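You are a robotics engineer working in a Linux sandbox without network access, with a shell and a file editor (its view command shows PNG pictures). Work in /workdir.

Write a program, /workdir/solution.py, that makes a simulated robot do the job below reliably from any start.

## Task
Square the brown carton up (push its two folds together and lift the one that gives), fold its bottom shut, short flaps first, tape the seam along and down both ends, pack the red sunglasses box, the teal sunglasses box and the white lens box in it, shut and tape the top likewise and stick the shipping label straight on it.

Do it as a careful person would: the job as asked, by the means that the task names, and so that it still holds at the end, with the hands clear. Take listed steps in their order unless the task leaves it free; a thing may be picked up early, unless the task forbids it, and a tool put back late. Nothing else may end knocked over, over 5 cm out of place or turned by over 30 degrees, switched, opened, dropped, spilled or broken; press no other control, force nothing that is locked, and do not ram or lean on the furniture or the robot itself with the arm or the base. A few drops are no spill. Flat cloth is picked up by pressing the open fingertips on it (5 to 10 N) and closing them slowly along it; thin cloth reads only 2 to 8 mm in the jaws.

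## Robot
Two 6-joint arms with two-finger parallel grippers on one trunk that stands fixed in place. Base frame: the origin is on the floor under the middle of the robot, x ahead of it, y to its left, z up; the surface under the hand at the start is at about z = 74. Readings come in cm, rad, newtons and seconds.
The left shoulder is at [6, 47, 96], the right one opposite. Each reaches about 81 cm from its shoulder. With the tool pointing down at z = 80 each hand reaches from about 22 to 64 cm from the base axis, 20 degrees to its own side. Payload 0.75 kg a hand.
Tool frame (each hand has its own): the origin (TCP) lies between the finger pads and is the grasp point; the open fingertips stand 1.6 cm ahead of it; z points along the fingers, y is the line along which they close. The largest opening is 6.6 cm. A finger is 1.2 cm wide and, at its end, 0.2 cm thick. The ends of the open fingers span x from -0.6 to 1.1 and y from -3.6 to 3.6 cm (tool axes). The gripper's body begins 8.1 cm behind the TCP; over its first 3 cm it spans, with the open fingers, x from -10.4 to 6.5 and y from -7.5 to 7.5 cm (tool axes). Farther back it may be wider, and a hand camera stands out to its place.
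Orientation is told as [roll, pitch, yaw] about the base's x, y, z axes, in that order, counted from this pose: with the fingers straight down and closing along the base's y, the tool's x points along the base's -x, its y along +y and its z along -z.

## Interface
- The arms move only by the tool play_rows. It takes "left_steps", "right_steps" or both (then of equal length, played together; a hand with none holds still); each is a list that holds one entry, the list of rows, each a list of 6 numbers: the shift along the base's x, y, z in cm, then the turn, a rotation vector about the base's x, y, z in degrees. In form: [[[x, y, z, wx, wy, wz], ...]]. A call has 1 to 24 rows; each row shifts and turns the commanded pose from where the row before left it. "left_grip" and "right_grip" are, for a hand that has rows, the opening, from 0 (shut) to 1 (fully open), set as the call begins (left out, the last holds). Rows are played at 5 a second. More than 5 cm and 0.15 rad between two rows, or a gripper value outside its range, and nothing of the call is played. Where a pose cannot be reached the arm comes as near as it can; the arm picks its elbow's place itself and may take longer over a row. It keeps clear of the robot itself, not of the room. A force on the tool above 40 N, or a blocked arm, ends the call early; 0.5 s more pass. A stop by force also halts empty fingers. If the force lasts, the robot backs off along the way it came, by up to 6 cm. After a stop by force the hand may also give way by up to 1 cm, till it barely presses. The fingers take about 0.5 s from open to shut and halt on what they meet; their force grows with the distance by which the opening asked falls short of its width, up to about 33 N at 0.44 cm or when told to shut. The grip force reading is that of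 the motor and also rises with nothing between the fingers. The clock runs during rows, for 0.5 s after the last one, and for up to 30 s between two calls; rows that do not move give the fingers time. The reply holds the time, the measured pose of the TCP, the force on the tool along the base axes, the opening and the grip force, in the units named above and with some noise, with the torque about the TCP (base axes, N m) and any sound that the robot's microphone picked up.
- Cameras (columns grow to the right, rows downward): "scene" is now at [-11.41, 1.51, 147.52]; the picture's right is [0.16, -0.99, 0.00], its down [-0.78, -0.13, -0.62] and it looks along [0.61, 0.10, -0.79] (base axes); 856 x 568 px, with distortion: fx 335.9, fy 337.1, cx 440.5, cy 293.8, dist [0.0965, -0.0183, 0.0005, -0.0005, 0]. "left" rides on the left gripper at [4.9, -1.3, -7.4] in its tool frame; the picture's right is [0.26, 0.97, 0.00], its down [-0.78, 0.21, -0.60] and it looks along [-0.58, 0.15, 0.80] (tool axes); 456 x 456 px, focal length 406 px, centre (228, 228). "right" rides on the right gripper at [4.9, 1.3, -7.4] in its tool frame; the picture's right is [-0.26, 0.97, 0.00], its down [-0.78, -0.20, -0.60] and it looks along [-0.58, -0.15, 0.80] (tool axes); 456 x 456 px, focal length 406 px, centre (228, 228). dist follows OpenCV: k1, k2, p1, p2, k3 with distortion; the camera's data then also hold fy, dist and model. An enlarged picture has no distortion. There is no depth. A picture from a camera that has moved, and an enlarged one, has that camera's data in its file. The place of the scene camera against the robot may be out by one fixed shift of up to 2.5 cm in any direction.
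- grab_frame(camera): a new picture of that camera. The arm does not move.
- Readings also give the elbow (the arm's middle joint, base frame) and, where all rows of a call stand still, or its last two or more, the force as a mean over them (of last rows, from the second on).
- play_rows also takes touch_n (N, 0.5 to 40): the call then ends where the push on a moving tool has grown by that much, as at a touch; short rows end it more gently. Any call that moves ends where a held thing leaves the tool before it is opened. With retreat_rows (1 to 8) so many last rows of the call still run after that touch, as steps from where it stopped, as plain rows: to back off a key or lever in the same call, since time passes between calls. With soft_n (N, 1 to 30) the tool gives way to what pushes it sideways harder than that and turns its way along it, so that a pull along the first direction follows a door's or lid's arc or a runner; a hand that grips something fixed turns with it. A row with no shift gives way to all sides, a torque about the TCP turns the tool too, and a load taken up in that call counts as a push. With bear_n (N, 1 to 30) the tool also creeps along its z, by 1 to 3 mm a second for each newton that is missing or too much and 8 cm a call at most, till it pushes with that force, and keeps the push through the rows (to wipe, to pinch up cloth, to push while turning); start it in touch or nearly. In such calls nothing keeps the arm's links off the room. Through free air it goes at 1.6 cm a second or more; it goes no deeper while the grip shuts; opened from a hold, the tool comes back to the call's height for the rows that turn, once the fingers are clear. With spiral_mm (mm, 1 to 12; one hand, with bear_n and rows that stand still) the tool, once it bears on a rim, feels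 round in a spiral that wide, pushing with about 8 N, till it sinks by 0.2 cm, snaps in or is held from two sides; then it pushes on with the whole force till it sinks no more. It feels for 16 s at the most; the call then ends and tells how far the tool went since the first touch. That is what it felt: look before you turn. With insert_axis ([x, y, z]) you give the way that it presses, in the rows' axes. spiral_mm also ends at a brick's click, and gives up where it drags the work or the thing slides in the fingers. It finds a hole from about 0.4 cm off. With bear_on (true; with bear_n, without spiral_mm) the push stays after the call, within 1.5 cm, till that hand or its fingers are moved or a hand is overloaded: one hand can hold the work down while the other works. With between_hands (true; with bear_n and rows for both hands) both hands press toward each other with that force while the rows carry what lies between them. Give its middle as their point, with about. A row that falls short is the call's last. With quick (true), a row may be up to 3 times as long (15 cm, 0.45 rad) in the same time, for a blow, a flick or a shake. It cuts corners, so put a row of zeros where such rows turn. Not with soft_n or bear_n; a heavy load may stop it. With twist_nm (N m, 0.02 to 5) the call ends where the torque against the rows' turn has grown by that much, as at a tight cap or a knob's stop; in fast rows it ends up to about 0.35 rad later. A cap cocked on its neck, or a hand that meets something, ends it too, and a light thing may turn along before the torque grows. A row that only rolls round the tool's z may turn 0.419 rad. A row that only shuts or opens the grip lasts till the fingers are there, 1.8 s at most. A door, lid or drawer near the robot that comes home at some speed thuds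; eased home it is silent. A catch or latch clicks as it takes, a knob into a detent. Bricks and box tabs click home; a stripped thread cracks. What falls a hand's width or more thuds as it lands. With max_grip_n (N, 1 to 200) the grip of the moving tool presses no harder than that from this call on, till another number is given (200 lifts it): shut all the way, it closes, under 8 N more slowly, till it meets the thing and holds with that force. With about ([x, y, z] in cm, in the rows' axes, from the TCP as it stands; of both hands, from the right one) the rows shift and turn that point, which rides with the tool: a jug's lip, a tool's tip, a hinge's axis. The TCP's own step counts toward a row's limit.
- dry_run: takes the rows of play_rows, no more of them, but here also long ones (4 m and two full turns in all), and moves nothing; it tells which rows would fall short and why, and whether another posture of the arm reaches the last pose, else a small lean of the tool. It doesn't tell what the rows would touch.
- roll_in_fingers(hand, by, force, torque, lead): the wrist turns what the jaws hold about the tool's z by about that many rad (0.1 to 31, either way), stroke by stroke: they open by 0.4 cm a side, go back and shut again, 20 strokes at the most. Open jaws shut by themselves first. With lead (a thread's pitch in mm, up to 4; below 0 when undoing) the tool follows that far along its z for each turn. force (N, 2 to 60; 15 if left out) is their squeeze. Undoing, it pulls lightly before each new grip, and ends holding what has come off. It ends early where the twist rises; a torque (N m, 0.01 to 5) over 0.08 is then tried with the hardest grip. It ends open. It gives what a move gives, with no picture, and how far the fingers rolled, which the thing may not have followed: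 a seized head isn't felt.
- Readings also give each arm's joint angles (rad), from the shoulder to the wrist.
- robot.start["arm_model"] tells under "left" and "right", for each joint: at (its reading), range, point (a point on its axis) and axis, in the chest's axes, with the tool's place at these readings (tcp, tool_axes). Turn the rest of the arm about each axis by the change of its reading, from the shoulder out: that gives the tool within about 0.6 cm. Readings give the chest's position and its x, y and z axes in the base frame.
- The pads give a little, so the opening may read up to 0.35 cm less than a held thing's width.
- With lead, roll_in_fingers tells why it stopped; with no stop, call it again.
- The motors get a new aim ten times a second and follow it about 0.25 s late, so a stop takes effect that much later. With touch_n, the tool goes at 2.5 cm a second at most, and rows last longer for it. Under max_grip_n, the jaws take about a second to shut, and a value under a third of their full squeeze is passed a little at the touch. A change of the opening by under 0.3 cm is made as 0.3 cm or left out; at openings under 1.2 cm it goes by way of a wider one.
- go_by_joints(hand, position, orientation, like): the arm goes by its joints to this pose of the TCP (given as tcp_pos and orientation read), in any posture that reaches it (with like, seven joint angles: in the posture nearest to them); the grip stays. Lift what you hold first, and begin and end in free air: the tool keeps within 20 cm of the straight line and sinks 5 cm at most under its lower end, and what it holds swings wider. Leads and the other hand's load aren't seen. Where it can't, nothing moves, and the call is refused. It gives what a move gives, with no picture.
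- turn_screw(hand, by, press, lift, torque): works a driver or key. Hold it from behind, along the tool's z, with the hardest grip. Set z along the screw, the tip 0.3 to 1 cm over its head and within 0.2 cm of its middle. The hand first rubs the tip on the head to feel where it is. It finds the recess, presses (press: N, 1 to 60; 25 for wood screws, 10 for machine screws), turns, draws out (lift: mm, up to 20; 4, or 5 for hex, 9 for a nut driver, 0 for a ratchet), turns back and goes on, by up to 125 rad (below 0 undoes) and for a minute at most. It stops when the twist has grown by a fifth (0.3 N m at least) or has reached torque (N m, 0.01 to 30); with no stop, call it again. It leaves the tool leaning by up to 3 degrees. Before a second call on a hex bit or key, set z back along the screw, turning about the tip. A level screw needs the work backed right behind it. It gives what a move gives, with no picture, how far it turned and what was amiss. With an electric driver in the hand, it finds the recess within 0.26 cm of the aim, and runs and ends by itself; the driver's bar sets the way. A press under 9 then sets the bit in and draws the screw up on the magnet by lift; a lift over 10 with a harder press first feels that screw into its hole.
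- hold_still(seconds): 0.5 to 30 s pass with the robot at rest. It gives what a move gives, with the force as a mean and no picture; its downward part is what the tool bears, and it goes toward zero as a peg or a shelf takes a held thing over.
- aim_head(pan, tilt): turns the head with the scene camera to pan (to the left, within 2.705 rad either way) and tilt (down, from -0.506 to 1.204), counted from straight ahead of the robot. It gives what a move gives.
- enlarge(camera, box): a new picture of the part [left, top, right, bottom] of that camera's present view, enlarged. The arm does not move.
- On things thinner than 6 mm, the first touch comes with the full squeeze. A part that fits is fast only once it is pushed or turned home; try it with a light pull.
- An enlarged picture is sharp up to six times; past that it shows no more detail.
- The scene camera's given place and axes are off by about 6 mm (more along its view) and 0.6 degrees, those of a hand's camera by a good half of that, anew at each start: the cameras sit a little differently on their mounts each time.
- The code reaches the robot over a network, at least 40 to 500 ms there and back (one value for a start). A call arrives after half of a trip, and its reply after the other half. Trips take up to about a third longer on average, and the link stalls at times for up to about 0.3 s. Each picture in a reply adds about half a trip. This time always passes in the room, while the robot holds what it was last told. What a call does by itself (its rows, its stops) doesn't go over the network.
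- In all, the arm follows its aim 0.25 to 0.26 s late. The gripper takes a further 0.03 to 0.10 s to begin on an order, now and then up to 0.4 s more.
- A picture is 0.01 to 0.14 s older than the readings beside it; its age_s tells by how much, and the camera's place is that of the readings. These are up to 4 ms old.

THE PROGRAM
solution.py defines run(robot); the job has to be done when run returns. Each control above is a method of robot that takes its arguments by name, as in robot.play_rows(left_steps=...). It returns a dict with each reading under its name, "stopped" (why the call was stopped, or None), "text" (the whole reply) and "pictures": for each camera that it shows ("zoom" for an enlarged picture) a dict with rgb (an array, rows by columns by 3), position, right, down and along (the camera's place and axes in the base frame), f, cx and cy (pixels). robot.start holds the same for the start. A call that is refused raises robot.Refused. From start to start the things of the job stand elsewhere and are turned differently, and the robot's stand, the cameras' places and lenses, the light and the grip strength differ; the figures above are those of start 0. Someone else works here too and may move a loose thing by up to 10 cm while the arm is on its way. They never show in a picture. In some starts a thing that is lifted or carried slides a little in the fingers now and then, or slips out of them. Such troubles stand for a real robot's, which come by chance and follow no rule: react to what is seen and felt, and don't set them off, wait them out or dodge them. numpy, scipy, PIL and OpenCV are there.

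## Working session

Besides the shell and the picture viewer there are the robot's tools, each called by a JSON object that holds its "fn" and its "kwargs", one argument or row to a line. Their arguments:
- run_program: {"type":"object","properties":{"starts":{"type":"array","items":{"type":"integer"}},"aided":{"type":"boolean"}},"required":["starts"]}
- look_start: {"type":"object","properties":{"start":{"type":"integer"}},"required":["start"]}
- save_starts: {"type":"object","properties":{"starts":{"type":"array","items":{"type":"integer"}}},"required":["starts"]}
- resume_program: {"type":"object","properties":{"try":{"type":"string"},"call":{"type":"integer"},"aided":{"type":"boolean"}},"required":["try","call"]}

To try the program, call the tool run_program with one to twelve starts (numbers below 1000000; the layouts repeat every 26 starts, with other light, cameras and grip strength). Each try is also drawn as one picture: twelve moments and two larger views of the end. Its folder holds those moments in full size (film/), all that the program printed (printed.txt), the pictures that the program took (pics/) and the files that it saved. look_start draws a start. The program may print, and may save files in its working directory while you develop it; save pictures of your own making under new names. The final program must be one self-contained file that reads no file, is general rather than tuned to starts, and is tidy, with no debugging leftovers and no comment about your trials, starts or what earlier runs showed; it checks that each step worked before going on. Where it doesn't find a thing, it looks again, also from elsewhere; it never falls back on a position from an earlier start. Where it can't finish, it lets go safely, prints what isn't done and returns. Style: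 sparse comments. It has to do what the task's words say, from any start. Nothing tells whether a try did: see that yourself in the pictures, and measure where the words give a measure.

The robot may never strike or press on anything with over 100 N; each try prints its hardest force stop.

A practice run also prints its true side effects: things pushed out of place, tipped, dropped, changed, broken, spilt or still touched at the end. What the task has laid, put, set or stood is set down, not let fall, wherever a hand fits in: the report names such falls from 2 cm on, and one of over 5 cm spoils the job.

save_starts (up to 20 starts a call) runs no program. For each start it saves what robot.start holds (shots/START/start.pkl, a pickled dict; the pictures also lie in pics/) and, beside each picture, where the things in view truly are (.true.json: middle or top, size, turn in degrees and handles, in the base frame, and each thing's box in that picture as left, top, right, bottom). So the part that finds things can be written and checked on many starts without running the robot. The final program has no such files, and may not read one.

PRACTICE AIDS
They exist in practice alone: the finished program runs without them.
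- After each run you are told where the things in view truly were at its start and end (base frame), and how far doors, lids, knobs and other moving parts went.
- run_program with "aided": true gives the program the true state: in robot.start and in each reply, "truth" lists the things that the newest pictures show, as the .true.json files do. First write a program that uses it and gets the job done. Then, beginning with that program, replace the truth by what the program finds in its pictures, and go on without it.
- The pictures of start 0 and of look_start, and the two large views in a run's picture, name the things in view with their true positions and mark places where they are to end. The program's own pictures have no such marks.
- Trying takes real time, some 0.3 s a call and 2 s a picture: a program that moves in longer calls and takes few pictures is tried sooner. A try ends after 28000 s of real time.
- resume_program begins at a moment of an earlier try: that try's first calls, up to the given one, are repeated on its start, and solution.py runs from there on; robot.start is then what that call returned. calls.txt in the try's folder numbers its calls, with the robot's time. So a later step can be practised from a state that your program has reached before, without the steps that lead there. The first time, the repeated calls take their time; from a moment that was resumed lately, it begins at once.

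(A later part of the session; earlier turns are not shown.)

```bash
cd /workdir && cat src/10_core.py src/20_things.py
```

```text
"""Squares up a carton, shuts and tapes it, packs it and labels it. Lengths are in cm, angles in degrees."""
from itertools import product

import cv2
import numpy as np
from scipy import ndimage
from scipy.optimize import least_squares, minimize
from scipy.spatial.transform import Rotation

TABLE = 74.0
EX, EY, EZ = np.eye(3)
DOWN = np.diag([-1.0, 1.0, -1.0])
SIDES = ("left", "right")
OPEN = 6.6


class Trouble(Exception):
    """A step did not work."""


# ---------------------------------------------------------------- geometry

def vec(*v):
    return np.array(v, float)


def norm(v):
    return float(np.linalg.norm(v))


def unit(v):
    return np.asarray(v, float) / (norm(v) + 1e-12)


def sin(deg):
    return np.sin(np.radians(deg))


def cos(deg):
    return np.cos(np.radians(deg))


def spin(w):
    return cv2.Rodrigues(np.radians(np.asarray(w, float)))[0]


def turn(axis, deg):
    return spin(unit(axis) * deg)


def rotvec(R):
    return np.degrees(Rotation.from_matrix(R).as_rotvec())


def wrap(a, period=360.0):
    return (a + period / 2) % period - period / 2


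def heading(deg):
    return vec(cos(deg), sin(deg), 0)


def azimuth(v):
    return float(np.degrees(np.arctan2(v[1], v[0])))


def level(p, z):
    return vec(p[0], p[1], z)


def tool(z, y):
    """Tool axes with the fingers along z, closing as nearly as possible along y."""
    z = unit(z)
    y = unit(y - z * np.dot(y, z))
    return np.column_stack([np.cross(y, z), y, z])


def leaning(yaw, lean, roll=0.0):
    """Fingers down, leaning toward the heading yaw; without roll the hand camera is below."""
    return turn(EZ, yaw) @ turn(EY, -lean) @ DOWN @ turn(EZ, roll)


def tip(p, R):
    """The pose that puts the fingertips at p."""
    return p - 1.6 * R[:, 2], R


def shifted(pose, d):
    return pose[0] + d, pose[1]


def backed(pose, d):
    return shifted(pose, -d * pose[1][:, 2])


def between(path, cm=3.0, deg=6.0):
    yield path[0]
    for (p, R), (q, S) in zip(path, path[1:]):
        w = rotvec(S @ R.T)
        n = int(max(norm(q - p) / cm, norm(w) / deg)) + 1
        for t in np.arange(1, n + 1) / n:
            yield p + t * (q - p), spin(t * w) @ R


# ---------------------------------------------------------------- the arms

SHOULDER = {"left": vec(6, 47, 96), "right": vec(6, -47, 96)}
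UPPER, FORE, HAND, CRANK = 30.594, 30.0, 20.0, 11.31
LIMITS = np.array([[-175, 175], [-104, 70], [16, 178], [-175, 175], [-105, 126], [-175, 175]], float)
FLANGE = np.array([[0, 0, -1.0], [0, 1, 0], [1, 0, 0]])


def elbow(side, q):
    return SHOULDER[side] + UPPER * (heading(q[0]) * sin(q[1] + CRANK) + EZ * cos(q[1] + CRANK))


def forearm(q):
    return turn(EZ, q[0]) @ turn(EY, q[1] + q[2] - 90)


def reached(side, q):
    F = forearm(q)
    R = F @ turn(EX, q[3]) @ turn(EY, q[4]) @ turn(EX, q[5]) @ FLANGE.T
    return elbow(side, q) + FORE * F[:, 0] + HAND * R[:, 2], R


def postures(side, p, R):
    """The two elbow-up sets of joint angles of a pose, and the reach that is left."""
    w = p - HAND * R[:, 2] - SHOULDER[side]
    d = norm(w)
    bend = np.degrees(np.arccos(np.clip((d * d - UPPER ** 2 - FORE ** 2) / (2 * UPPER * FORE), -1, 1)))
    upper = np.degrees(np.arctan2(np.hypot(w[0], w[1]), w[2]) - np.arctan2(FORE * sin(bend), UPPER + FORE * cos(bend)))
    arm = [azimuth(w), upper - CRANK, bend + CRANK]
    M = forearm(arm).T @ R @ FLANGE
    a, b, c = np.degrees([np.arctan2(M[1, 0], -M[2, 0]), np.arccos(np.clip(M[0, 0], -1, 1)), np.arctan2(M[0, 1], M[0, 2])])
    return [vec(*arm, a, b, c), vec(*arm, wrap(a + 180), -b, wrap(c + 180))], UPPER + FORE - d


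def within(side, p, R):
    """The pose itself, or the nearest that the arm reaches."""
    w = p - HAND * R[:, 2] - SHOULDER[side]
    return p - unit(w) * max(0.0, norm(w) - UPPER - FORE + 0.5), R


def margin(side, path, q):
    """The least room that the joints keep along a path begun in the posture q, and the last posture."""
    least = 90.0
    for p, R in between(path):
        both, spare = postures(side, p, R)
        both = [q + wrap(c - q) for c in both]
        step = [np.abs(c - q)[3:].sum() for c in both]
        q = both[int(np.argmin(step))]
        least = min(least, (q - LIMITS[:, 0]).min(), (LIMITS[:, 1] - q).min(), 10 * (spare - 0.4), 110 - min(step), abs(q[4]))
    return least, q


def roomiest(side, path):
    """The most room that a path can be followed with, and the posture to begin it in."""
    return max(((margin(side, path, q)[0], q) for q in postures(side, *path[0])[0]), key=lambda m: m[0])


def arm_balls(side, p, R, gap=0.0, tips=False):
    """Hand and forearm as balls (x, y, z, radius); the last two centimetres of the fingers only with tips."""
    finger = [(0.3, 0.7)] * tips + [(3.2, 0.9), (5.3, 1.4), (7.6, 1.8)]
    hand = [(-0.1 * d, k * (gap / 2 + 0.8 * r), 1.6 - d, r) for k in (-1, 1) for d, r in finger]
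    hand += [(x, y, -9.8, 1.8) for x in (-0.7, 0.7) for y in (-5.7, -2.9, 0, 2.9, 5.7)]
    hand += [(x, y, -10.2, 2.0) for x in (-8.4, -5.4) for y in (-0.6, 0.6)]
    hand += [(4.9, -1.3 if side == "left" else 1.3, -8.0, 1.7), (0, 0, -13.5, 3.4), (0, 0, -17, 3.4), (0, 0, -20.5, 3.6)]
    balls = np.array(hand)
    balls[:, :3] = p + balls[:, :3] @ R.T
    fore = np.linspace(p - HAND * R[:, 2], elbow(side, postures(side, p, R)[0][0]), 6)[1:]
    return np.vstack([balls, np.c_[fore, np.full(5, 3.4)]])


def block(centre, axes, size):
    return np.asarray(centre, float), np.asarray(axes, float), np.asarray(size, float) / 2


STAND = [block((-13, 0, 41.7), np.eye(3), (60, 200, 83.4))] + [block(p - 6 * EZ, np.eye(3), (13, 13, 16)) for p in SHOULDER.values()]


def distance(points, box):
    centre, axes, half = box
    d = np.abs((points - centre) @ axes) - half
    return np.linalg.norm(np.maximum(d, 0), axis=-1) + np.minimum(d.max(-1), 0)


def clearance(balls, blocks, other=None):
    least = (balls[:, 2] - balls[:, 3]).min() - TABLE + 0.8
    for box in blocks:
        least = min(least, (distance(balls[:, :3], box) - balls[:, 3]).min())
    if other is not None:
        apart = np.linalg.norm(balls[:, None, :3] - other[:, :3], axis=2) - balls[:, None, 3] - other[:, 3]
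        least = min(least, apart.min() - 2.0)
    return least


def merit(side, path, blocks, gap=0.0, others=None, floor=-9.0):
    """How well a path suits an arm, up to 2: the lesser of its clearance and a tenth of its joints' room."""
    least = min(2.0, *(postures(side, p, R)[1] - 0.4 for p, R in path))
    for i, (p, R) in enumerate(path):
        if least < floor:
            return least
        other = None if others is None else others[min(i, len(others) - 1)]
        least = min(least, clearance(arm_balls(side, p, R, gap), blocks, other))
    return least if least < floor else min(least, roomiest(side, path)[0] / 10)


def choose(side, options, blocks, gap=0.0, others=None):
    """Of the options (cost, path, anything), the one whose merit exceeds its cost most; its merit comes first."""
    best, score = None, -np.inf
    for option in sorted(options, key=lambda o: o[0]):
        if 2.0 - option[0] <= score:
            break
        m = merit(side, option[1], blocks, gap, others, score + option[0])
        if m - option[0] > score:
            best, score = (m, *option[1:]), m - option[0]
    return best


class Rig:
    """Moves the arms and keeps track of the poses that they were told to take."""

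    def __init__(self, robot):
        self.robot, self.state = robot, robot.start
        self.aim, self.lost = {s: self.pose(s) for s in SIDES}, set()
        self.load = dict.fromkeys(SIDES, np.zeros((0, 4)))

    def pose(self, side):
        R = Rotation.from_euler("xyz", self.state[side + "_orientation"]).as_matrix() @ DOWN
        return vec(*self.state[side + "_tcp_pos"]), R

    def tip(self, side):
        p, R = self.pose(side)
        return p + 1.6 * R[:, 2]

    def force(self, side):
        return vec(*self.state[side + "_wrist_force"])

    def gap(self, side):
        return self.state[side + "_finger_gap"]

    def joints(self, side):
        q = np.degrees(np.delete(self.state[side + "_joint angles"], 2))
        return q * [-1, 1, 1, -1, 1, -1] if side == "left" else q

    def balls(self, side, pose=None, gap=None, tips=False):
        """An arm and what it holds, as it stands or at a pose."""
        p, R = pose or self.pose(side)
        load = np.c_[p + self.load[side][:, :3] @ R.T, self.load[side][:, 3]]
        return np.vstack([arm_balls(side, p, R, self.gap(side) if gap is None else gap, tips), load])

    def move(self, paths, speed=12.0, turning=35.0, gaps=None, **options):
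        """Follows a pose or a list of poses with each hand named. With touch_n it tells whether it was stopped."""
        paths = {s: p if isinstance(p, list) else [p] for s, p in paths.items()}
        rows, at = {s: [] for s in paths}, dict(self.aim)
        for k in range(max(map(len, paths.values()))):
            legs = {}
            for s, path in paths.items():
                p, R = within(s, *path[min(k, len(path) - 1)])
                legs[s], at[s] = np.r_[p - at[s][0], rotvec(R @ at[s][1].T)], (p, R)
            seconds = max(max(norm(d[:3]) / speed, norm(d[3:]) / turning) for d in legs.values())
            n = max(1, int(np.ceil(5 * seconds - 1e-6)))
            for s, d in legs.items():
                rows[s] += [(d / n).tolist()] * n
        for i in range(0, max(map(len, rows.values())), 24):
            call = {s + "_steps": [r[i:i + 24]] for s, r in rows.items()}
            call.update({s + "_grip": float(np.clip(g / OPEN, 0, 1)) for s, g in (gaps or {}).items()})
            self.state = self.robot.play_rows(**call, **options)
            short = "out of reach" in self.state["text"]
            if self.state["stopped"] and "touch_n" in options and not short:
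                for s in paths:
                    (p, R), (q, S) = self.aim[s], at[s]
                    t = (self.pose(s)[0] - p) @ (q - p) / (norm(q - p) ** 2 + 1e-9)
                    self.aim[s] = p + t * (q - p), spin(t * rotvec(S @ R.T)) @ R
                return True
            if self.state["stopped"] or short:
                self.aim.update({s: self.pose(s) for s in paths})
                self.lost.update(paths)
                raise Trouble(self.state["stopped"] or "a pose is out of reach")
        self.aim = at
        if "bear_n" in options:
            self.aim.update({s: self.pose(s) for s in paths})
            self.lost.update(paths)
        return False

    def nudge(self, side, d, **options):
        return self.move({side: shifted(self.aim[side], d)}, **options)

    def grip(self, side, gap, **options):
        self.move({side: self.aim[side]}, gaps={side: gap}, **options)

    def wait(self, seconds):
        self.state = self.robot.hold_still(seconds=seconds)

    def settle(self, side, p):
        """Takes up the lag that the joints' friction leaves."""
        lag = p - self.pose(side)[0]
        if norm(lag) > 0.15:
            self.nudge(side, lag * min(1.0, 1.5 / norm(lag)), speed=4)

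    def touch(self, side, d, newtons=7):
        """Feels along d; friction can pass for a touch, so it takes two stops at one place. Gives the fingertips' place."""
        end, way, last = self.tip(side) + d, unit(d), None
        for _ in range(12):
            left = (end - self.tip(side)) @ way
            if left < 0.1:
                return None
            if self.nudge(side, (left + 0.6) * way, speed=2, touch_n=newtons):
                if last is not None and (self.tip(side) - last) @ way < 0.2:
                    break
                last = self.tip(side)
        return self.tip(side)

    def hop(self, side, q, halvings=3):
        p, R = reached(side, q)
        like = np.radians(np.insert(q * [-1, 1, 1, -1, 1, -1] if side == "left" else q, 2, 0))
        try:
            self.state = self.robot.go_by_joints(hand=side, position=p.tolist(), like=like.tolist(),
                                                 orientation=Rotation.from_matrix(R @ DOWN).as_euler("xyz").tolist())
        except self.robot.Refused as refusal:
            if not halvings:
                raise Trouble(str(refusal))
            self.hop(side, (self.joints(side) + q) / 2, halvings - 1)
            return self.hop(side, q, halvings - 1)
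        if self.state["stopped"]:
            self.aim[side] = self.pose(side)
            raise Trouble(self.state["stopped"])
        self.aim[side] = p, R
        self.lost.discard(side)

    def travel(self, side, path, blocks, gap=None):
        """Goes through free air to the first pose of a path, in a posture that can follow the whole of it."""
        other = self.balls(SIDES[side == "left"])
        now = self.joints(side)
        room, goal = roomiest(side, path)
        for q in postures(side, *path[0])[0]:
            if q[4] * now[4] > 0 and margin(side, path, q)[0] >= min(room, 20):
                goal = q
        gap = self.gap(side) if gap is None else gap

        def free(q):
            return clearance(self.balls(side, reached(side, q), gap, True), blocks, other)

        if gap < self.gap(side) - 0.3 or gap > self.gap(side) + 0.3 and free(now) > 1:
            self.grip(side, gap)

        def steps(a, b):
            return np.linspace(a, b, int(np.abs((b - a) * [1.6, 1.6, 1.4, 1, 1, 0.8]).max() / 7) + 2)[1:]

        def raised(q, yaw, reach):
            return np.r_[yaw, postures(side, SHOULDER[side] + vec(reach, 0, 12), DOWN)[0][0][1:3], q[3:]]

        def lifted(q, height):
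            p, R = reached(side, q)
            both, spare = postures(side, p + height * EZ, R)
            return min((q + wrap(c - q) for c in both), key=lambda c: np.abs(c - q).sum())

        routes = [[goal]] if goal[4] * now[4] > 0 else []
        for height in (4, 8) if routes else ():
            route = [lifted(now, height), lifted(goal, height), goal]
            routes += [route] * all((LIMITS[:, 0] + 3 < q).all() and (q < LIMITS[:, 1] - 3).all() for q in route)
        for reach in (42, 34, 26):
            up, down = raised(now, now[0], reach), raised(goal, goal[0], reach)
            if goal[4] * now[4] > 0:
                routes += [[down, goal], [up, goal], [up, down, goal]]
            routes += [[up, raised(now, now[0] / 3, reach), raised(goal, now[0] / 3, reach), down, goal]]
        needed = min(3.0, free(now) - 0.3, free(goal) - 0.3)
        scores = []
        for route in routes:
            scores.append(min(free(q) for a, b in zip([now] + route, route) for q in steps(a, b)))
            if scores[-1] >= needed:
                break
        if max(scores) < min(needed, 0):
            raise Trouble("no free way for the %s arm" % side)
        route, poses = routes[int(np.argmax(scores))], []
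        pace = dict(speed=10, turning=20) if len(self.load[side]) else dict(speed=24, turning=42)
        for a, b in zip([now] + route, route):
            if a[4] * b[4] > 0 and min(abs(a[4]), abs(b[4])) > 12:
                poses += [reached(side, q) for q in steps(a, b)]
                continue
            if poses:
                self.move({side: poses}, **pace)
            poses = []
            self.hop(side, b)
        self.move({side: poses + [path[0]]}, **pace)
        if gap > self.gap(side) + 0.3:
            self.grip(side, gap)
        if side in self.lost and free(goal) > 1.5:
            self.hop(side, goal)


# ---------------------------------------------------------------- the things

BOXES = {"red": (16, 5.4, 4.2), "teal": (16, 5.4, 4.2), "white": (7, 5, 4)}
FLAPS = [("short", -1), ("short", 1), ("long", -1), ("long", 1)]
SEAM = 140.0
FLAT = (41.4, 27.2, 1.3)
ON_FLAPS, ON_BOTTOM = TABLE + 13.6, TABLE + 5.46


class Item:
    """A thing that lies on the table."""

    def __init__(self, p, yaw, size):
        self.centre, self.yaw, self.size = level(p, TABLE + size[2] / 2), yaw, vec(*size)
        self.axes = turn(EZ, yaw)

    def at(self, *local):
        return self.centre + self.axes @ local

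    def block(self, room=0.0):
        return block(self.centre, self.axes, self.size + vec(2 * room, 2 * room, 0))

    def outline(self, room=0.0):
        x, y = self.size[:2] / 2 + room
        edge = [(t * x, k * y, 0) for t in np.linspace(-1, 1, 9) for k in (-1, 0, 1)]
        return self.centre + np.array(edge) @ self.axes.T


class Carton:
    """The tube of four walls: a runs along the long ones, b along the short ones and up to the flaps in work."""
    LONG, WIDE, WALL, FLAP, BOARD = 12.0, 8.5, 5.1, 8.5, 0.36

    def __init__(self, middle, a, up=EZ, corner=90.0, flaps=None):
        self.middle, self.a, self.up, self.corner = middle, a, up, corner
        self.b, self.yaw = turn(up, corner) @ a, azimuth(a)
        self.flaps = flaps or dict.fromkeys(FLAPS, 0.0)

    @classmethod
    def lying(cls, foot, yaw, corner):
        """On a long wall, whose middle is at foot, with the bottom flaps toward the robot."""
        a = heading(yaw)
        return cls(level(foot, TABLE + cls.BOARD) + cls.WIDE * (cos(corner) * a + sin(corner) * EZ), a, heading(yaw - 90), corner)

    @property
    def foot(self):
        return level(self.middle - self.WIDE * self.b, TABLE)

    @property
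    def axes(self):
        return np.column_stack([self.a, np.cross(self.up, self.a), self.up])

    @property
    def top(self):
        return self.middle + (self.WALL + self.BOARD) * self.up

    def hinge(self, kind, k):
        """The middle of a flap's crease, the way into the carton from there and half the crease."""
        if kind == "short":
            centre = self.middle + k * self.LONG * self.a + (self.WALL - self.BOARD) * self.up
            return centre, k * np.cross(self.up, self.b), self.WIDE * self.b
        return self.middle + k * self.WIDE * self.b + self.WALL * self.up, -k * np.cross(self.up, self.a), self.LONG * self.a

    def on_flap(self, kind, k, angle, out, along=0.0):
        """A point on the outer face of a flap that is folded in by this angle."""
        H, u, half = self.hinge(kind, k)
        s, c = sin(angle), cos(angle)
        return H + along * unit(half) + out * (s * u + c * self.up) + self.BOARD * (s * self.up - c * u)

    def flap(self, kind, k, angle):
        H, u, half = self.hinge(kind, k)
        d = sin(angle) * u + cos(angle) * self.up
        axes = np.column_stack([unit(half), d, np.cross(unit(half), d)])
        return block(H + d * self.FLAP / 2, axes, (2 * norm(half), self.FLAP, 0.7))

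    def walls(self):
        found = []
        for flap in FLAPS:
            H, u, half = self.hinge(*flap)
            height = 2 * self.WALL + self.FLAP
            found.append(block(H - self.up * height / 2, np.column_stack([unit(half), self.up, u]), (2 * norm(half), height, 0.7)))
        return found

    def blocks(self, *without):
        return self.walls() + [self.flap(*flap, angle) for flap, angle in self.flaps.items() if flap not in without]


GUN = (30.7, 12.5, 5.8)
GUN_PARTS = [((-9.2, -1.7, 0), (12.4, 2.4, 3.4)), ((3.8, 1.0, 0), (10.6, 10.6, 5.8)), ((10, -3.6, 0), (10.8, 5.4, 5.8))]
GUN_BALLS = np.array([(x, -1.7, 0, 1.8) for x in (-14, -10)] + [(3.8 + 2.6 * cos(t), 1 + 2.6 * sin(t), 0, 3.2) for t in range(0, 360, 60)]
                     + [(x, y, z, 1.6) for x, y in ((7, -4.5), (10.5, -3.5), (13.8, -4.6)) for z in (-1.5, 1.5)])
ROLLER, ROLLER_RADIUS = vec(14.2, -5.1, 0), 1.15

# The gun's head sinks in the fingers until its handle rests against the hand.
GUN_GRIP, GUN_TAKEN, GUN_HELD = vec(-4.2, -1.7, -0.5), leaning(0, 37, 180), leaning(0, 49, 180)


def gun_blocks(centre, axes):
    return [block(centre + axes @ at, axes, size) for at, size in GUN_PARTS]


class Stroke:
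    """Leads the gun's roller along a seam: x runs along it from its middle, y across it and z up."""
    END = Carton.LONG + Carton.BOARD + ROLLER_RADIUS

    def __init__(self, rig, carton):
        way = carton.a * np.sign(carton.a @ heading(SEAM))
        self.rig, self.origin, self.axes = rig, carton.top, np.column_stack([way, np.cross(EZ, way), EZ])
        self.aim, self.bias = vec(-self.END - 4, 0, 4, 100), np.zeros(3)

    def place(self, x, y, z):
        return self.origin + self.axes @ (x, y, z)

    def pose(self, x, y, z, rise):
        A = self.axes @ np.array([[-cos(rise), -sin(rise), 0], [0, 0, 1], [-sin(rise), cos(rise), 0]])
        return self.place(x, y, z) + A @ (GUN_GRIP - ROLLER), A @ GUN_HELD

    def path(self):
        e = self.END
        return [self.pose(x, 0, z, rise) for x, z, rise in ((-e - 4, 4, 100), (-e, -6, 100), (-e, 1, 100), (-3, 1, 82), (3, 1, 66), (e, 1, 33), (e, -6, 33), (e, -6, 62))]

    def read(self):
        p, R = self.rig.pose("right")
        return (p + R @ GUN_HELD.T @ (ROLLER - GUN_GRIP) - self.origin) @ self.axes + self.bias

    def step(self, dx=0.0, dz=0.0, rise=None):
        """Shifts the roller, steering it back onto the seam, and tells where it has got to."""
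        self.aim += dx, np.clip(-0.5 * self.read()[1], -0.5, 0.5), dz, 0 if rise is None else rise - self.aim[3]
        self.rig.move({"right": self.pose(*self.aim)}, speed=3, turning=12)
        return self.read()

    def press(self, way):
        """Goes on until an end wall holds the roller back, and tells where."""
        at = self.step(way * max(0.8, abs(self.read()[0]) - self.END - 2))
        for _ in range(12):
            last, at = at, self.step(0.6 * way)
            if way * (self.aim[0] - at[0]) > 1.3 and way * (at[0] - last[0]) < 0.35 and abs(at[0]) < self.END + 2.5:
                note("wall", at, self.aim)
                return at[0]
        raise Trouble("the roller finds no wall")

    def climb(self, z, lean=0):
        """Rolls up or down to this height without passing it by much, leaning on the wall if told which way it lies."""
        at, start = self.read(), self.aim[0]
        way = np.sign(z - at[2])
        for _ in range(16):
            if way * (z - at[2]) > 0.1:
                x = np.clip(at[0] + 1.5 * lean, start - 1.5, start + 1.5) if lean else start
                at = self.step(x - self.aim[0], way * np.clip(0.6 * abs(z - at[2]), 0.5, 1.5))
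        note("climbed", at, self.aim)
        return at
```

```bash
cd /workdir && cat src/50_job.py
```

```text
# ---------------------------------------------------------------- the job

REST = {"left": (vec(27, 52, 108), DOWN), "right": (vec(27, -52, 108), DOWN)}


def slope(R, way):
    """How far the shut fingers' face toward way overhangs (above 0) or slopes back, for each cm of height."""
    edges = np.array([(x, y, -1) for x in (0.16, -0.4) for y in (-0.45, 0.45)]) @ R.T
    return (edges @ way / np.maximum(edges[:, 2], 0.05)).max()


def arc(pose_at, start, end, step=12.0):
    return [pose_at(t) for t in np.linspace(start, end, int(abs(end - start) / step) + 2)[1:]]


class Job:
    def __init__(self, robot):
        self.rig = Rig(robot)
        self.eye = Eye(self.rig)
        self.items, self.carton = {}, None

    # ------------------------------------------------------------ moving about

    def around(self, *without):
        """All that the arms have to keep clear of."""
        found = [*STAND, block((self.near + 58, 0, TABLE), np.eye(3), (20, 200, 56))]
        for name, item in self.items.items():
            if name not in without:
                found += gun_blocks(item.centre, item.axes) if name == "gun" else [item.block()]
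        return found + ([] if "carton" in without or self.carton is None else self.carton.blocks())

    def plan(self, side, options, blocks, gap=0.0, others=None):
        best = choose(side, options, blocks, gap, others)
        if best is None or best[0] < 0:
            raise Trouble("the %s arm finds no way to work there" % side)
        note("plan", side, round(best[0], 2), best[-1] if isinstance(best[-1], tuple) else "")
        return best[1] if len(best) == 2 else best[1:]

    @property
    def place(self):
        return vec(np.clip(self.near + 17, 41, 46), -12, 0)

    def enter(self, side, path, gap=None):
        self.rig.travel(side, path, self.around(), gap)

    def rest(self, *sides):
        for side in sides or SIDES:
            self.enter(side, [REST[side]])

    # ------------------------------------------------------------ the boxes

    def grasps(self, item, height=2.6):
        """Ways to take a box by its long sides: (cost, pose in the box's own axes)."""
        return [(abs(lean) / 50, (vec(0, 0, height - item.size[2] / 2), leaning(flip, lean)))
                for flip in (0, 180) for lean in range(-50, 51, 10)]

    def take(self, name, side, grasp, then):
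        """Takes a box and tells where its middle and axes are in the hand."""
        rig = self.rig

        def at(item, lift=0.0):
            return item.at(*grasp[0]) + lift * EZ, item.axes @ grasp[1]

        self.enter(side, [at(self.items[name], 7), at(self.items[name])] + then, OPEN)
        for _ in range(4):
            item = self.items[name] = self.eye.box(name, self.items[name], side)
            rig.move({side: at(item, 4)}, speed=6)
            rig.settle(side, at(item, 4)[0])
            lag = rig.aim[side][0] - at(item, 4)[0]
            rig.move({side: shifted(at(item), lag)}, speed=3)
            off = rig.pose(side)[0] - at(item)[0]
            note("take", name, item.axes.T @ off, rig.force(side))
            if off[2] < 1.1:
                rig.grip(side, 0, max_grip_n=10)
                rig.grip(side, 0)
                note("gap", rig.gap(side))
                if abs(rig.gap(side) - item.size[1]) < 0.6:
                    return
                rig.grip(side, OPEN)
            rig.move({side: at(item, 7)}, speed=6)
        raise Trouble("the %s box can't be taken" % name)

    def park(self, name, zones):
        """Moves a box out of the zones."""
        item, blocks, rig = self.items[name], self.around(name), self.rig
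        others = [b for n, i in self.items.items() if n != name for b in (gun_blocks(i.centre, i.axes) if n == "gun" else [i.block()])]
        spots = []
        for x, y, yaw in product(np.arange(self.near + 3, 60, 1.5), np.arange(-2, self.edge - 2, 1.5), range(0, 180, 15)):
            spot = Item((x, y), item.yaw + wrap(yaw - item.yaw, 180), item.size)
            rim = spot.outline()
            room = min(rim[:, 0].min() - max(self.near, 21.5) + 1, self.edge - rim[:, 1].max() + 1, *(distance(rim, b).min() for b in others))
            if room > 1.6 and min(distance(rim, b).min() for b in zones) > 0:
                spots.append((norm(spot.centre - item.centre) / 30 + abs(spot.yaw - item.yaw) / 150 - min(room, 4) / 2, spot))
        best = None
        for _, spot in sorted(spots, key=lambda s: s[0])[:120:3]:
            options = [(cost, [(i.at(*g[0]) + lift * EZ, i.axes @ g[1]) for i, lift in ((item, 7), (item, 0), (item, 8), (spot, 8), (spot, 0))], g, spot)
                       for cost, g in self.grasps(item)]
            found = choose("left", options, blocks, OPEN)
            best = found if best is None or found[0] > best[0] else best
            if best[0] > 0.7:
                break
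        if best is None or best[0] < -0.2:
            raise Trouble("no room for the %s box" % name)
        _, path, grasp, spot = best
        note("park", name, round(best[0], 2), spot.centre, spot.yaw)
        self.take(name, "left", grasp, path[2:])
        rig.move({"left": [shifted(rig.aim["left"], 6 * EZ), shifted(path[3], -2 * EZ), shifted(path[4], 1.2 * EZ)]}, speed=14)
        rig.touch("left", -2.2 * EZ)
        rig.grip("left", OPEN)
        rig.nudge("left", 7 * EZ)
        self.items[name] = spot

    # ------------------------------------------------------------ the flat carton

    def flat_spot(self):
        """The nearest place for the flat carton from which it can be opened and taken up."""
        K = self.carton
        fixed = [b for b in self.around("carton", *BOXES)]
        spots = []
        for dx, dy, twist in product(range(0, 17, 2), range(0, 15, 2), range(-10, 31, 5)):
            goal = Item(K.middle + (dx, dy, 0), K.yaw + twist, FLAT)
            rims = [Item(K.middle + t * vec(dx, dy, 0), K.yaw + t * twist, FLAT).outline() for t in (0.5, 1)]
            room = min(distance(np.vstack(rims), b).min() for b in fixed)
            fold, flap = goal.at(-20.5, -2.5, 0), goal.at(4, -11.4, 0)
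            cost = max(0, 37 - flap[0]) + max(0, norm(level(fold - SHOULDER["left"], 0)) - 68) + max(0, abs(goal.yaw + 82) - 14) / 4
            moved = np.hypot(dx, dy) + abs(twist) / 2
            if abs(twist) <= 2.5 * np.hypot(dx, dy):
                spots.append((cost + (moved / 8 + 1.5 + 3 * max(0, 2 - room) if moved else 0), goal))
        return min(spots, key=lambda s: s[0])[1]

    def make_room(self, goal):
        K = self.carton
        zones = [goal.block(2), block(goal.at(-27, -2.5, 0), goal.axes, (14, 15, 20)),
                 block(level(self.place, TABLE), turn(EZ, SEAM), (31, 27, 20))]
        if norm(level(goal.centre - K.middle, 0)) > 1:
            zones.append(Item((K.middle + goal.centre) / 2, (K.yaw + goal.yaw) / 2, FLAT).block(2))
        for name in sorted(BOXES, key=lambda n: -self.items[n].centre[1]):
            if min(distance(self.items[name].outline(), b).min() for b in zones) < -0.5:
                self.park(name, zones)

    def shift_flat(self, goal):
        """Drags the flat carton along the table under the open fingertips."""
        K, rig = self.carton, self.rig
        p, way, Q = level(K.middle, TABLE + 1.2), level(goal.centre - K.middle, 0), turn(EZ, goal.yaw - K.yaw)
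        options = []
        for roll, lean in product(range(0, 360, 30), (0, 15, 30, -15, -30)):
            R = leaning(K.yaw + roll, lean)
            options.append((abs(lean) / 30, [tip(p + 7 * EZ, R), tip(p, R), tip(p + way, Q @ R), tip(p + way + 7 * EZ, Q @ R)]))
        path = self.plan("right", options, self.around("carton"), 6.0)
        self.enter("right", path, 6.0)
        rig.move({"right": shifted(path[1], 1.5 * EZ)}, speed=8)
        rig.touch("right", -4 * EZ)
        rig.move({"right": shifted(path[2], rig.aim["right"][0] - path[1][0])}, speed=5, bear_n=6)
        rig.nudge("right", 7 * EZ)

    def open_up(self, height):
        """Pushes the folds together and lifts the right one. The height of that push has to be right within millimetres."""
        K, rig = self.carton, self.rig
        a, foot = K.a, K.foot + 2.5 * K.up
        stop, start, crease = foot - 13.2 * a, foot + 30.6 * a, foot + 12 * a + 0.4 * EZ
        upright = Carton.lying(K.foot - a, K.yaw, 84).blocks()
        options = []
        for yaw, lean, roll in product(range(-60, 61, 20), (18, 25, 32, 39, 46), range(0, 360, 45)):
            R = leaning(K.yaw + yaw, lean, roll)
            cost = 6 * max(0, -0.12 - slope(R, a)) + abs(yaw) / 200
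            for more in (0, 10, 20):
                late = tip(stop, turn(K.up, -more) @ R)
                if cost < 2 and clearance(arm_balls("left", *late), upright) > -0.3:
                    options.append((cost + more / 60, [tip(stop + 8 * EZ, R), tip(stop, R), late]))
                    break
        left = self.plan("left", options, self.around("carton"))

        def lifting(t):
            R = leaning(K.yaw + 180, np.interp(t, [15, 50, 80], [23, 45, 52]))
            return tip(crease + np.interp(t, [10, 45], [14.3, 15.3]) * (cos(t) * a + sin(t) * EZ), R)

        R = lifting(0)[1]
        self.enter("right", [tip(start + 9 * EZ, R), tip(start, R), lifting(50), lifting(85)], 0)
        self.enter("left", left, 0)
        rig.move({"left": shifted(left[1], 2 * EZ), "right": tip(start + 2.5 * EZ, R)}, speed=8)
        ground = [rig.touch(side, -5 * EZ) for side in SIDES]
        if any(p is None for p in ground):
            raise Trouble("no table beside the carton")
        floor, lift = ground[1][2], height + 0.45

        def lag():
            return (rig.pose("right")[0] - rig.aim["right"][0]) @ a

        for _ in range(6):
            ready = tip(level(start, floor + lift), R)
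            rig.move({"right": [tip(level(start, floor - 0.8), R), ready]}, speed=2)
            rig.nudge("right", -5.5 * a, speed=3)
            pushed, above = rig.aim["right"], rig.tip("right")[2] - floor
            note("push", round(above, 2), round(lag(), 2))
            if abs(above - height) < 0.2 and lag() > 1.0:
                rig.move({"right": [shifted(pushed, 4 * EZ), lifting(25), lifting(35)]}, speed=3)
                note("lift", round(lag(), 2), self.eye.angles())
                if lag() < 2.2:
                    break
                rig.move({"right": [lifting(25), shifted(pushed, 4 * EZ), pushed]}, speed=3)
                height += 0.12
            lift += np.clip(height - above, -0.6, 0.6)
            rig.move({"right": ready}, speed=3)
        else:
            rig.move({side: shifted(rig.aim[side], 8 * EZ) for side in SIDES})
            return
        late = shifted(left[2], rig.aim["left"][0] - left[1][0])
        rig.move({"right": lifting(48)}, speed=5)
        rig.move({"right": lifting(60), "left": late}, speed=5)
        rig.move({"right": arc(lifting, 60, 84)}, speed=5)
        rig.wait(3)
        note("open", self.eye.angles())
        rig.move({"right": arc(lifting, 84, 24)}, speed=8)
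        rig.move({"right": [shifted(lifting(14), 5 * a + EZ), shifted(lifting(14), 6 * a + 10 * EZ)]}, speed=8)

    def stand_up(self):
        """Takes the lying tube by its upper bottom flap, bends its corners past square and stands it on end."""
        K, rig = self.carton, self.rig
        a, n, along, out = K.a, K.up, -1.5, 5.6
        foot = K.foot + min(0.0, (rig.tip("left") - K.foot) @ a + 12.5) * a
        grip = K.on_flap("long", 1, 0, out, along) - 0.2 * EZ

        def held(t, dip, flat):
            crease = Carton.lying(foot, K.yaw, t).on_flap("long", 1, 0, 0, along) - 0.2 * EZ
            return crease + out * (cos(dip) * n + sin(dip) * EZ), turn(a, -dip) @ flat

        options = []
        fixed = self.around("carton")
        goals = [Carton(vec(x, y, ON_FLAPS), heading(yaw)) for x in (max(38, self.near + 12), 42) for y in (-13, -17, -21) for yaw in (-80, -95)]
        goals = [g for g in goals if min(distance(Item(g.middle, g.yaw, (27, 18, 4)).outline(), b).min() for b in fixed) > 1.5]
        for goal, dip, aside, k, low in product(goals, range(20, 70, 8), range(0, 46, 15), (1, -1), (8, 20)):
            flat = tool(turn(EZ, aside) @ -n, k * EZ)
            R, stood = turn(a, -dip) @ flat, (goal.on_flap("long", 1, 0, out, along), goal.axes @ K.axes.T @ flat)
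            path = [(grip + 5 * n + 7 * EZ, R), (grip + 5 * n + 0.5 * EZ, R), (grip, R), held(50, low + 8, flat), held(88, low, flat),
                    held(131, low, flat), shifted(held(100, low, flat), 6 * EZ), shifted(stood, 9 * EZ - 4 * goal.b), stood]
            options.append((dip / 50 + low / 40 + abs(aside) / 120 - goal.middle[1] / 40, path, goal, flat, (dip, low, aside, k, goal.middle, goal.yaw)))
        path, goal, flat, (dip, low, *_) = self.plan("right", options, self.around(), 7.5)
        self.enter("right", path, 5.5)
        rig.move({"right": path[1:3]}, speed=7)
        self.eye.show("before pinch")
        rig.move({"right": held(K.corner, dip, flat)}, speed=4, gaps={"right": 0}, max_grip_n=200)
        note("pinch", rig.gap("right"), self.eye.angles())
        rig.move({"right": [held(36, (dip + low + 8) / 2, flat), path[3]] + [shifted(held(t, low, flat), h * EZ) for t, h in ((65, 0.5), (78, 1), (86, 1.5))]}, speed=6)
        self.eye.show("raised")
        rig.touch("right", -3.5 * EZ, 5)
        sink = rig.aim["right"][0] - held(86, low, flat)[0] - 0.3 * EZ
        self.eye.show("pressed")
        rig.move({"left": [shifted(rig.aim["left"], 1.5 * EZ - a), shifted(rig.aim["left"], 10 * EZ - 8 * a)]})
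        self.rest("left")
        rig.move({"right": [shifted(held(t, low, flat), sink) for t in (95, 105, 115)] + [held(t, low, flat) for t in (123, 130)]}, speed=5)
        rig.wait(10)
        self.eye.show("sheared")
        rig.move({"right": [held(115, low, flat), path[6], path[7]]}, speed=10, turning=25)
        self.eye.show("hanging")
        rig.move({"right": shifted(path[8], 2.5 * EZ)}, speed=6)
        rig.touch("right", -4 * EZ)
        self.eye.show("standing")
        rig.grip("right", 3.0)
        rig.nudge("right", 7 * EZ)
        self.carton = goal

    # ------------------------------------------------------------ the flaps

    def ends(self, kind, K=None):
        """Which of two opposite flaps falls to which hand."""
        K = K or self.carton
        k = max((-1, 1), key=lambda k: K.hinge(kind, k)[0][1] - 0.3 * K.hinge(kind, k)[0][0])
        return {"left": (kind, k), "right": (kind, -k)}

    def pair(self, options, blocks, gap):
        """Paths for both hands that keep clear of each other; options gives those of one hand."""
        plans = []
        for first, second in (SIDES, SIDES[::-1]):
            one = choose(first, options(first), blocks, gap)
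            two = choose(second, options(second), blocks, gap, [arm_balls(first, *pose, gap) for pose in one[1]])
            plans.append((min(one[0], two[0]), {first: one[1:], second: two[1:]}))
            if plans[-1][0] > 0.8:
                break
        room, plan = max(plans, key=lambda p: p[0])
        note("pair", round(room, 2), [plan[s][-1] for s in SIDES])
        if room < -0.3:
            raise Trouble("the arms find no way to work together there")
        return plan

    def square(self, goal, over=False, error=0.0):
        """Takes the open tube by its short flaps, bends its corners past square if told to, and sets it down square."""
        K, rig, flaps = self.carton, self.rig, self.ends("short")
        yaw = K.yaw + wrap(goal.yaw - K.yaw, 180)

        def stage(t, corner, lift):
            middle = level(K.middle + t * (goal.middle - K.middle), K.middle[2] + lift)
            return Carton(middle, heading(K.yaw + t * (yaw - K.yaw)), EZ, corner)

        high = 5 if norm(level(goal.middle - K.middle, 0)) + abs(yaw - K.yaw) / 5 > 3 or over else 1.5
        stages = [stage(0, K.corner, 0), stage(0, K.corner, high)]
        if over:
            stages += [stage(0, c, high) for c in np.linspace(K.corner, 134, 6)[1:]] + [stage(0.2, 110, high)]
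        stages += [stage(t, 90 - error, high) for t in (0.5, 1)] + [stage(1, 90 - error, 0)]

        def options(side):
            for lean, aside, q in product((0, 8, 16), range(-40, 41, 10), (1, -1)):
                path = []
                for C in stages:
                    _, u, half = C.hinge(*flaps[side])
                    R = tool(sin(lean) * u - cos(lean) * EZ + np.tan(np.radians(aside)) * unit(half), q * (cos(lean) * u + sin(lean) * EZ))
                    path.append((C.on_flap(*flaps[side], -lean, 6.9) + 0.18 * u, R))
                yield lean / 16 + abs(aside) / 60, [backed(path[0], 5.5)] + path + [backed(path[-1], 5.5)], (lean, aside, q)

        plan = self.pair(options, self.around("carton"), 4.0)
        paths = {s: plan[s][0] for s in SIDES}
        for s in SIDES:
            self.enter(s, paths[s], 5.0)
        rig.move({s: paths[s][1] for s in SIDES}, speed=5)
        for s in SIDES:
            rig.settle(s, paths[s][1][0])
        rig.move({s: rig.aim[s] for s in SIDES}, gaps=dict.fromkeys(SIDES, 0), max_grip_n=200)
        self.eye.show("pinched")
        if over:
            rig.move({s: paths[s][2:8] for s in SIDES}, speed=8, turning=25)
            rig.wait(10)
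            self.eye.show("over")
        rig.move({s: paths[s][8 if over else 2:-2] for s in SIDES}, speed=8, turning=25)
        self.eye.show("carried")
        rig.move({s: paths[s][-2] for s in SIDES}, speed=4)
        self.eye.show("down")
        rig.move({s: rig.aim[s] for s in SIDES}, gaps=dict.fromkeys(SIDES, 4.5))
        rig.move({s: paths[s][-1] for s in SIDES})
        self.carton = stages[-1]

    def fold(self, kind, end, along=(0, 0), out=6.3, gap=5.0):
        """Folds two opposite flaps against each other with the outer fingers' pads, so that the carton stays put."""
        K, rig, flaps = self.carton, self.rig, self.ends(kind)
        blocks = self.around("carton") + [K.flap(*f, t if kind == "short" else 90) for f, t in K.flaps.items() if f[0] != kind]

        def options(side):
            flap = flaps[side]
            _, u, half = K.hinge(*flap)
            for lean, aside, q in product((10, 20, 30), range(-50, 51, 10), (1, -1)):
                R = tool(-EZ + np.tan(np.radians(lean)) * u + np.tan(np.radians(aside)) * unit(half), q * u)

                def pose(t, gap=gap, back=0.0, R=R, q=q):
                    return tip(K.on_flap(*flap, t, out, along[side == "right"]) - back * u + gap / 2 * q * R[:, 1], R)

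                ready = pose(K.flaps[flap], OPEN, 2.2)
                yield abs(aside) / 100 + abs(lean - 20) / 30, [shifted(ready, 5.5 * EZ), ready, pose(45), pose(end)], pose, (lean, aside, q)

        plan = self.pair(options, blocks, gap)
        pose, start = {s: plan[s][1] for s in SIDES}, {s: K.flaps[flaps[s]] for s in SIDES}
        for s in SIDES:
            self.enter(s, plan[s][0], OPEN)
        rig.move({s: plan[s][0][1] for s in SIDES}, speed=6)
        rig.move({s: shifted(pose[s](start[s], back=0.3), 0.4 * EZ) for s in SIDES}, speed=3, gaps=dict.fromkeys(SIDES, gap))
        last = 0
        for part in (0.35, 0.7, 1):
            rig.move({s: [pose[s](start[s] + (end - start[s]) * t) for t in np.linspace(last, part, 4)[1:]] for s in SIDES}, speed=3.5)
            self.eye.show("fold %.1f" % part)
            last = part
        return pose

    def tuck(self):
        """Bends both short flaps far into the carton, so that they stay nearly shut."""
        K, rig, flaps = self.carton, self.rig, self.ends("short")
        blocks = self.around("carton") + [K.flap(*f, t) for f, t in K.flaps.items() if f[0] == "long"]

        def options(side):
            flap = flaps[side]
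            _, u, half = K.hinge(*flap)
            for lean, aside, roll in product((10, 17, 24), range(-20, 21, 10), range(0, 360, 15)):
                R = tool(-EZ + np.tan(np.radians(lean)) * u + np.tan(np.radians(aside)) * unit(half), half) @ turn(EZ, roll)
                for along in (-2, 0, 2):
                    path = [tip(K.on_flap(*flap, t, 5.6, along), R) for t in (K.flaps[flap], 75, 95, 115, 134)]
                    yield abs(aside) / 60 + abs(lean - 17) / 30 + abs(along) / 5, [shifted(path[0], 4 * EZ - u)] + path, (lean, aside, roll, along)

        plan = self.pair(options, blocks, 0.0)
        paths = {s: plan[s][0] for s in SIDES}
        for s in SIDES:
            self.enter(s, paths[s], 0)
        rig.move({s: paths[s][1:] for s in SIDES}, speed=4)
        self.eye.show("tucked")
        for s in SIDES:
            rig.settle(s, paths[s][-1][0])
        rig.wait(12)
        self.eye.show("held")
        rig.move({s: paths[s][-2::-1] + [backed(paths[s][0], 4)] for s in SIDES}, speed=7)

    def pinches(self, side, m):
        """Ways to bend a long flap by a pinch near the end that falls to this hand."""
        K = self.carton
        k, u, start = self.ends("short")[side][1], K.hinge("long", m)[1], K.flaps["long", m]
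        blocks = [K.flap("long", -m, K.flaps["long", -m]), block(K.middle, K.axes, (24, 17, 9))]
        for aside, along, q in product(range(20, 71, 10), (7, 9), (1, -1)):
            path = []
            for t in np.maximum((0, 14, 28, 40, 56, 72), start):
                normal = cos(t) * u - sin(t) * EZ
                z = -cos(aside) * (sin(t) * u + cos(t) * EZ) - sin(aside) * k * K.a
                path.append((K.on_flap("long", m, t, 6.6, k * (along + sin(aside))) + 0.18 * normal, tool(z, q * normal)))
            room = min(clearance(arm_balls(side, *pose, 1.0), blocks) for pose in path)
            if room > 0:
                yield abs(aside - 45) / 50 - min(room, 1.5), [backed(path[0], 7)] + path + [backed(path[4], 6)], (aside, along, q, round(room, 1))

    def wedges(self, m):
        """Ways to put the open fingers between the short flaps, clear of the long flap that is to be bent."""
        K = self.carton
        for (lean, across), aside in product(((15, 1.8), (22, 2.5), (30, 3.6)), (-10, 0, 10)):
            R = tool(sin(lean) * m * K.b - cos(lean) * EZ + sin(aside) * K.a, K.a)
            down = tip(K.top + across * m * K.b - 3.3 * EZ, R if R[:, 0] @ K.b * m < 0 else R @ turn(EZ, 180))
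            yield abs(aside) / 15 + abs(lean - 24) / 20, [shifted(down, 14 * EZ - 2 * m * K.b), shifted(down, 8 * EZ - 0.3 * m * K.b), down]

    def bend_long(self, which, wedged):
        """Bends one of the long flaps in. The first would jam on the short flaps if the other hand did not wedge them down."""
        rig, fixed, plans = self.rig, self.around("carton"), []
        for (side, other), m in product((SIDES, SIDES[::-1]), which):
            room, wedge, away = 2.0, None, [arm_balls(other, *REST[other])]
            if wedged:
                room, wedge = choose(other, self.wedges(m), fixed, OPEN)
                away = [np.vstack([arm_balls(other, *pose, OPEN) for pose in wedge])] * 5 + away
            pinch = choose(side, self.pinches(side, m), fixed, 3.0, away)
            if pinch:
                note(side, m, round(room, 2), round(pinch[0], 2), pinch[2])
                plans.append((min(room, pinch[0]) + min(pinch[2][3], 1), side, other, m, wedge, pinch[1]))
        _, side, other, m, wedge, pinch = max(plans, key=lambda p: p[0])
        self.enter(other, wedge or [REST[other]], OPEN)
        self.enter(side, pinch, 5.0)
        rig.move({side: pinch[1]}, speed=5)
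        rig.settle(side, pinch[1][0])
        rig.grip(side, 0, max_grip_n=200)
        self.eye.show("pinched")
        if wedged:
            rig.move({other: wedge[1:]}, speed=5)
            rig.settle(other, wedge[2][0])
        rig.move({side: [shifted(pose, -0.4 * EZ) for pose in pinch[2:5]]}, speed=4, turning=15)
        self.eye.show("started")
        if wedged:
            rig.move({other: wedge[1::-1]}, speed=8)
            self.rest(other)
        rig.move({side: [shifted(pose, -0.4 * EZ) for pose in pinch[5:7]]}, speed=4, turning=15)
        rig.wait(10)
        self.eye.show("held")
        rig.move({side: pinch[5:3:-1]}, speed=5, turning=20)
        rig.grip(side, 2.5)
        rig.move({side: backed(pinch[4], 7)})
        return m

    def press_long(self):
        """Presses both long flaps shut for a while, after which one hand can hold them."""
        K, rig, flaps = self.carton, self.rig, self.ends("long")

        def options(side):
            flap = flaps[side]
            _, u, half = K.hinge(*flap)
            for lean, aside, roll in product((20, 30, 40), range(-40, 41, 20), range(0, 360, 30)):
                R = tool(-EZ + np.tan(np.radians(lean)) * u + np.tan(np.radians(aside)) * unit(half), half) @ turn(EZ, roll)
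                path = [tip(K.on_flap(*flap, t, 6.2), R) for t in (K.flaps[flap] - 10, 55, 72, 90)]
                yield abs(aside) / 80 + abs(lean - 30) / 30, [shifted(path[0], 6 * EZ - u)] + path, (lean, aside, roll)

        plan = self.pair(options, self.around("carton"), 0.0)
        paths = {s: plan[s][0] for s in SIDES}
        for s in SIDES:
            self.enter(s, paths[s], 0)
        rig.move({s: paths[s][1:-1] + [shifted(paths[s][-1], -1.5 * EZ)] for s in SIDES}, speed=4)
        self.eye.show("pressed")
        rig.wait(12)
        rig.move({s: paths[s][-2::-1] for s in SIDES}, speed=7)
```

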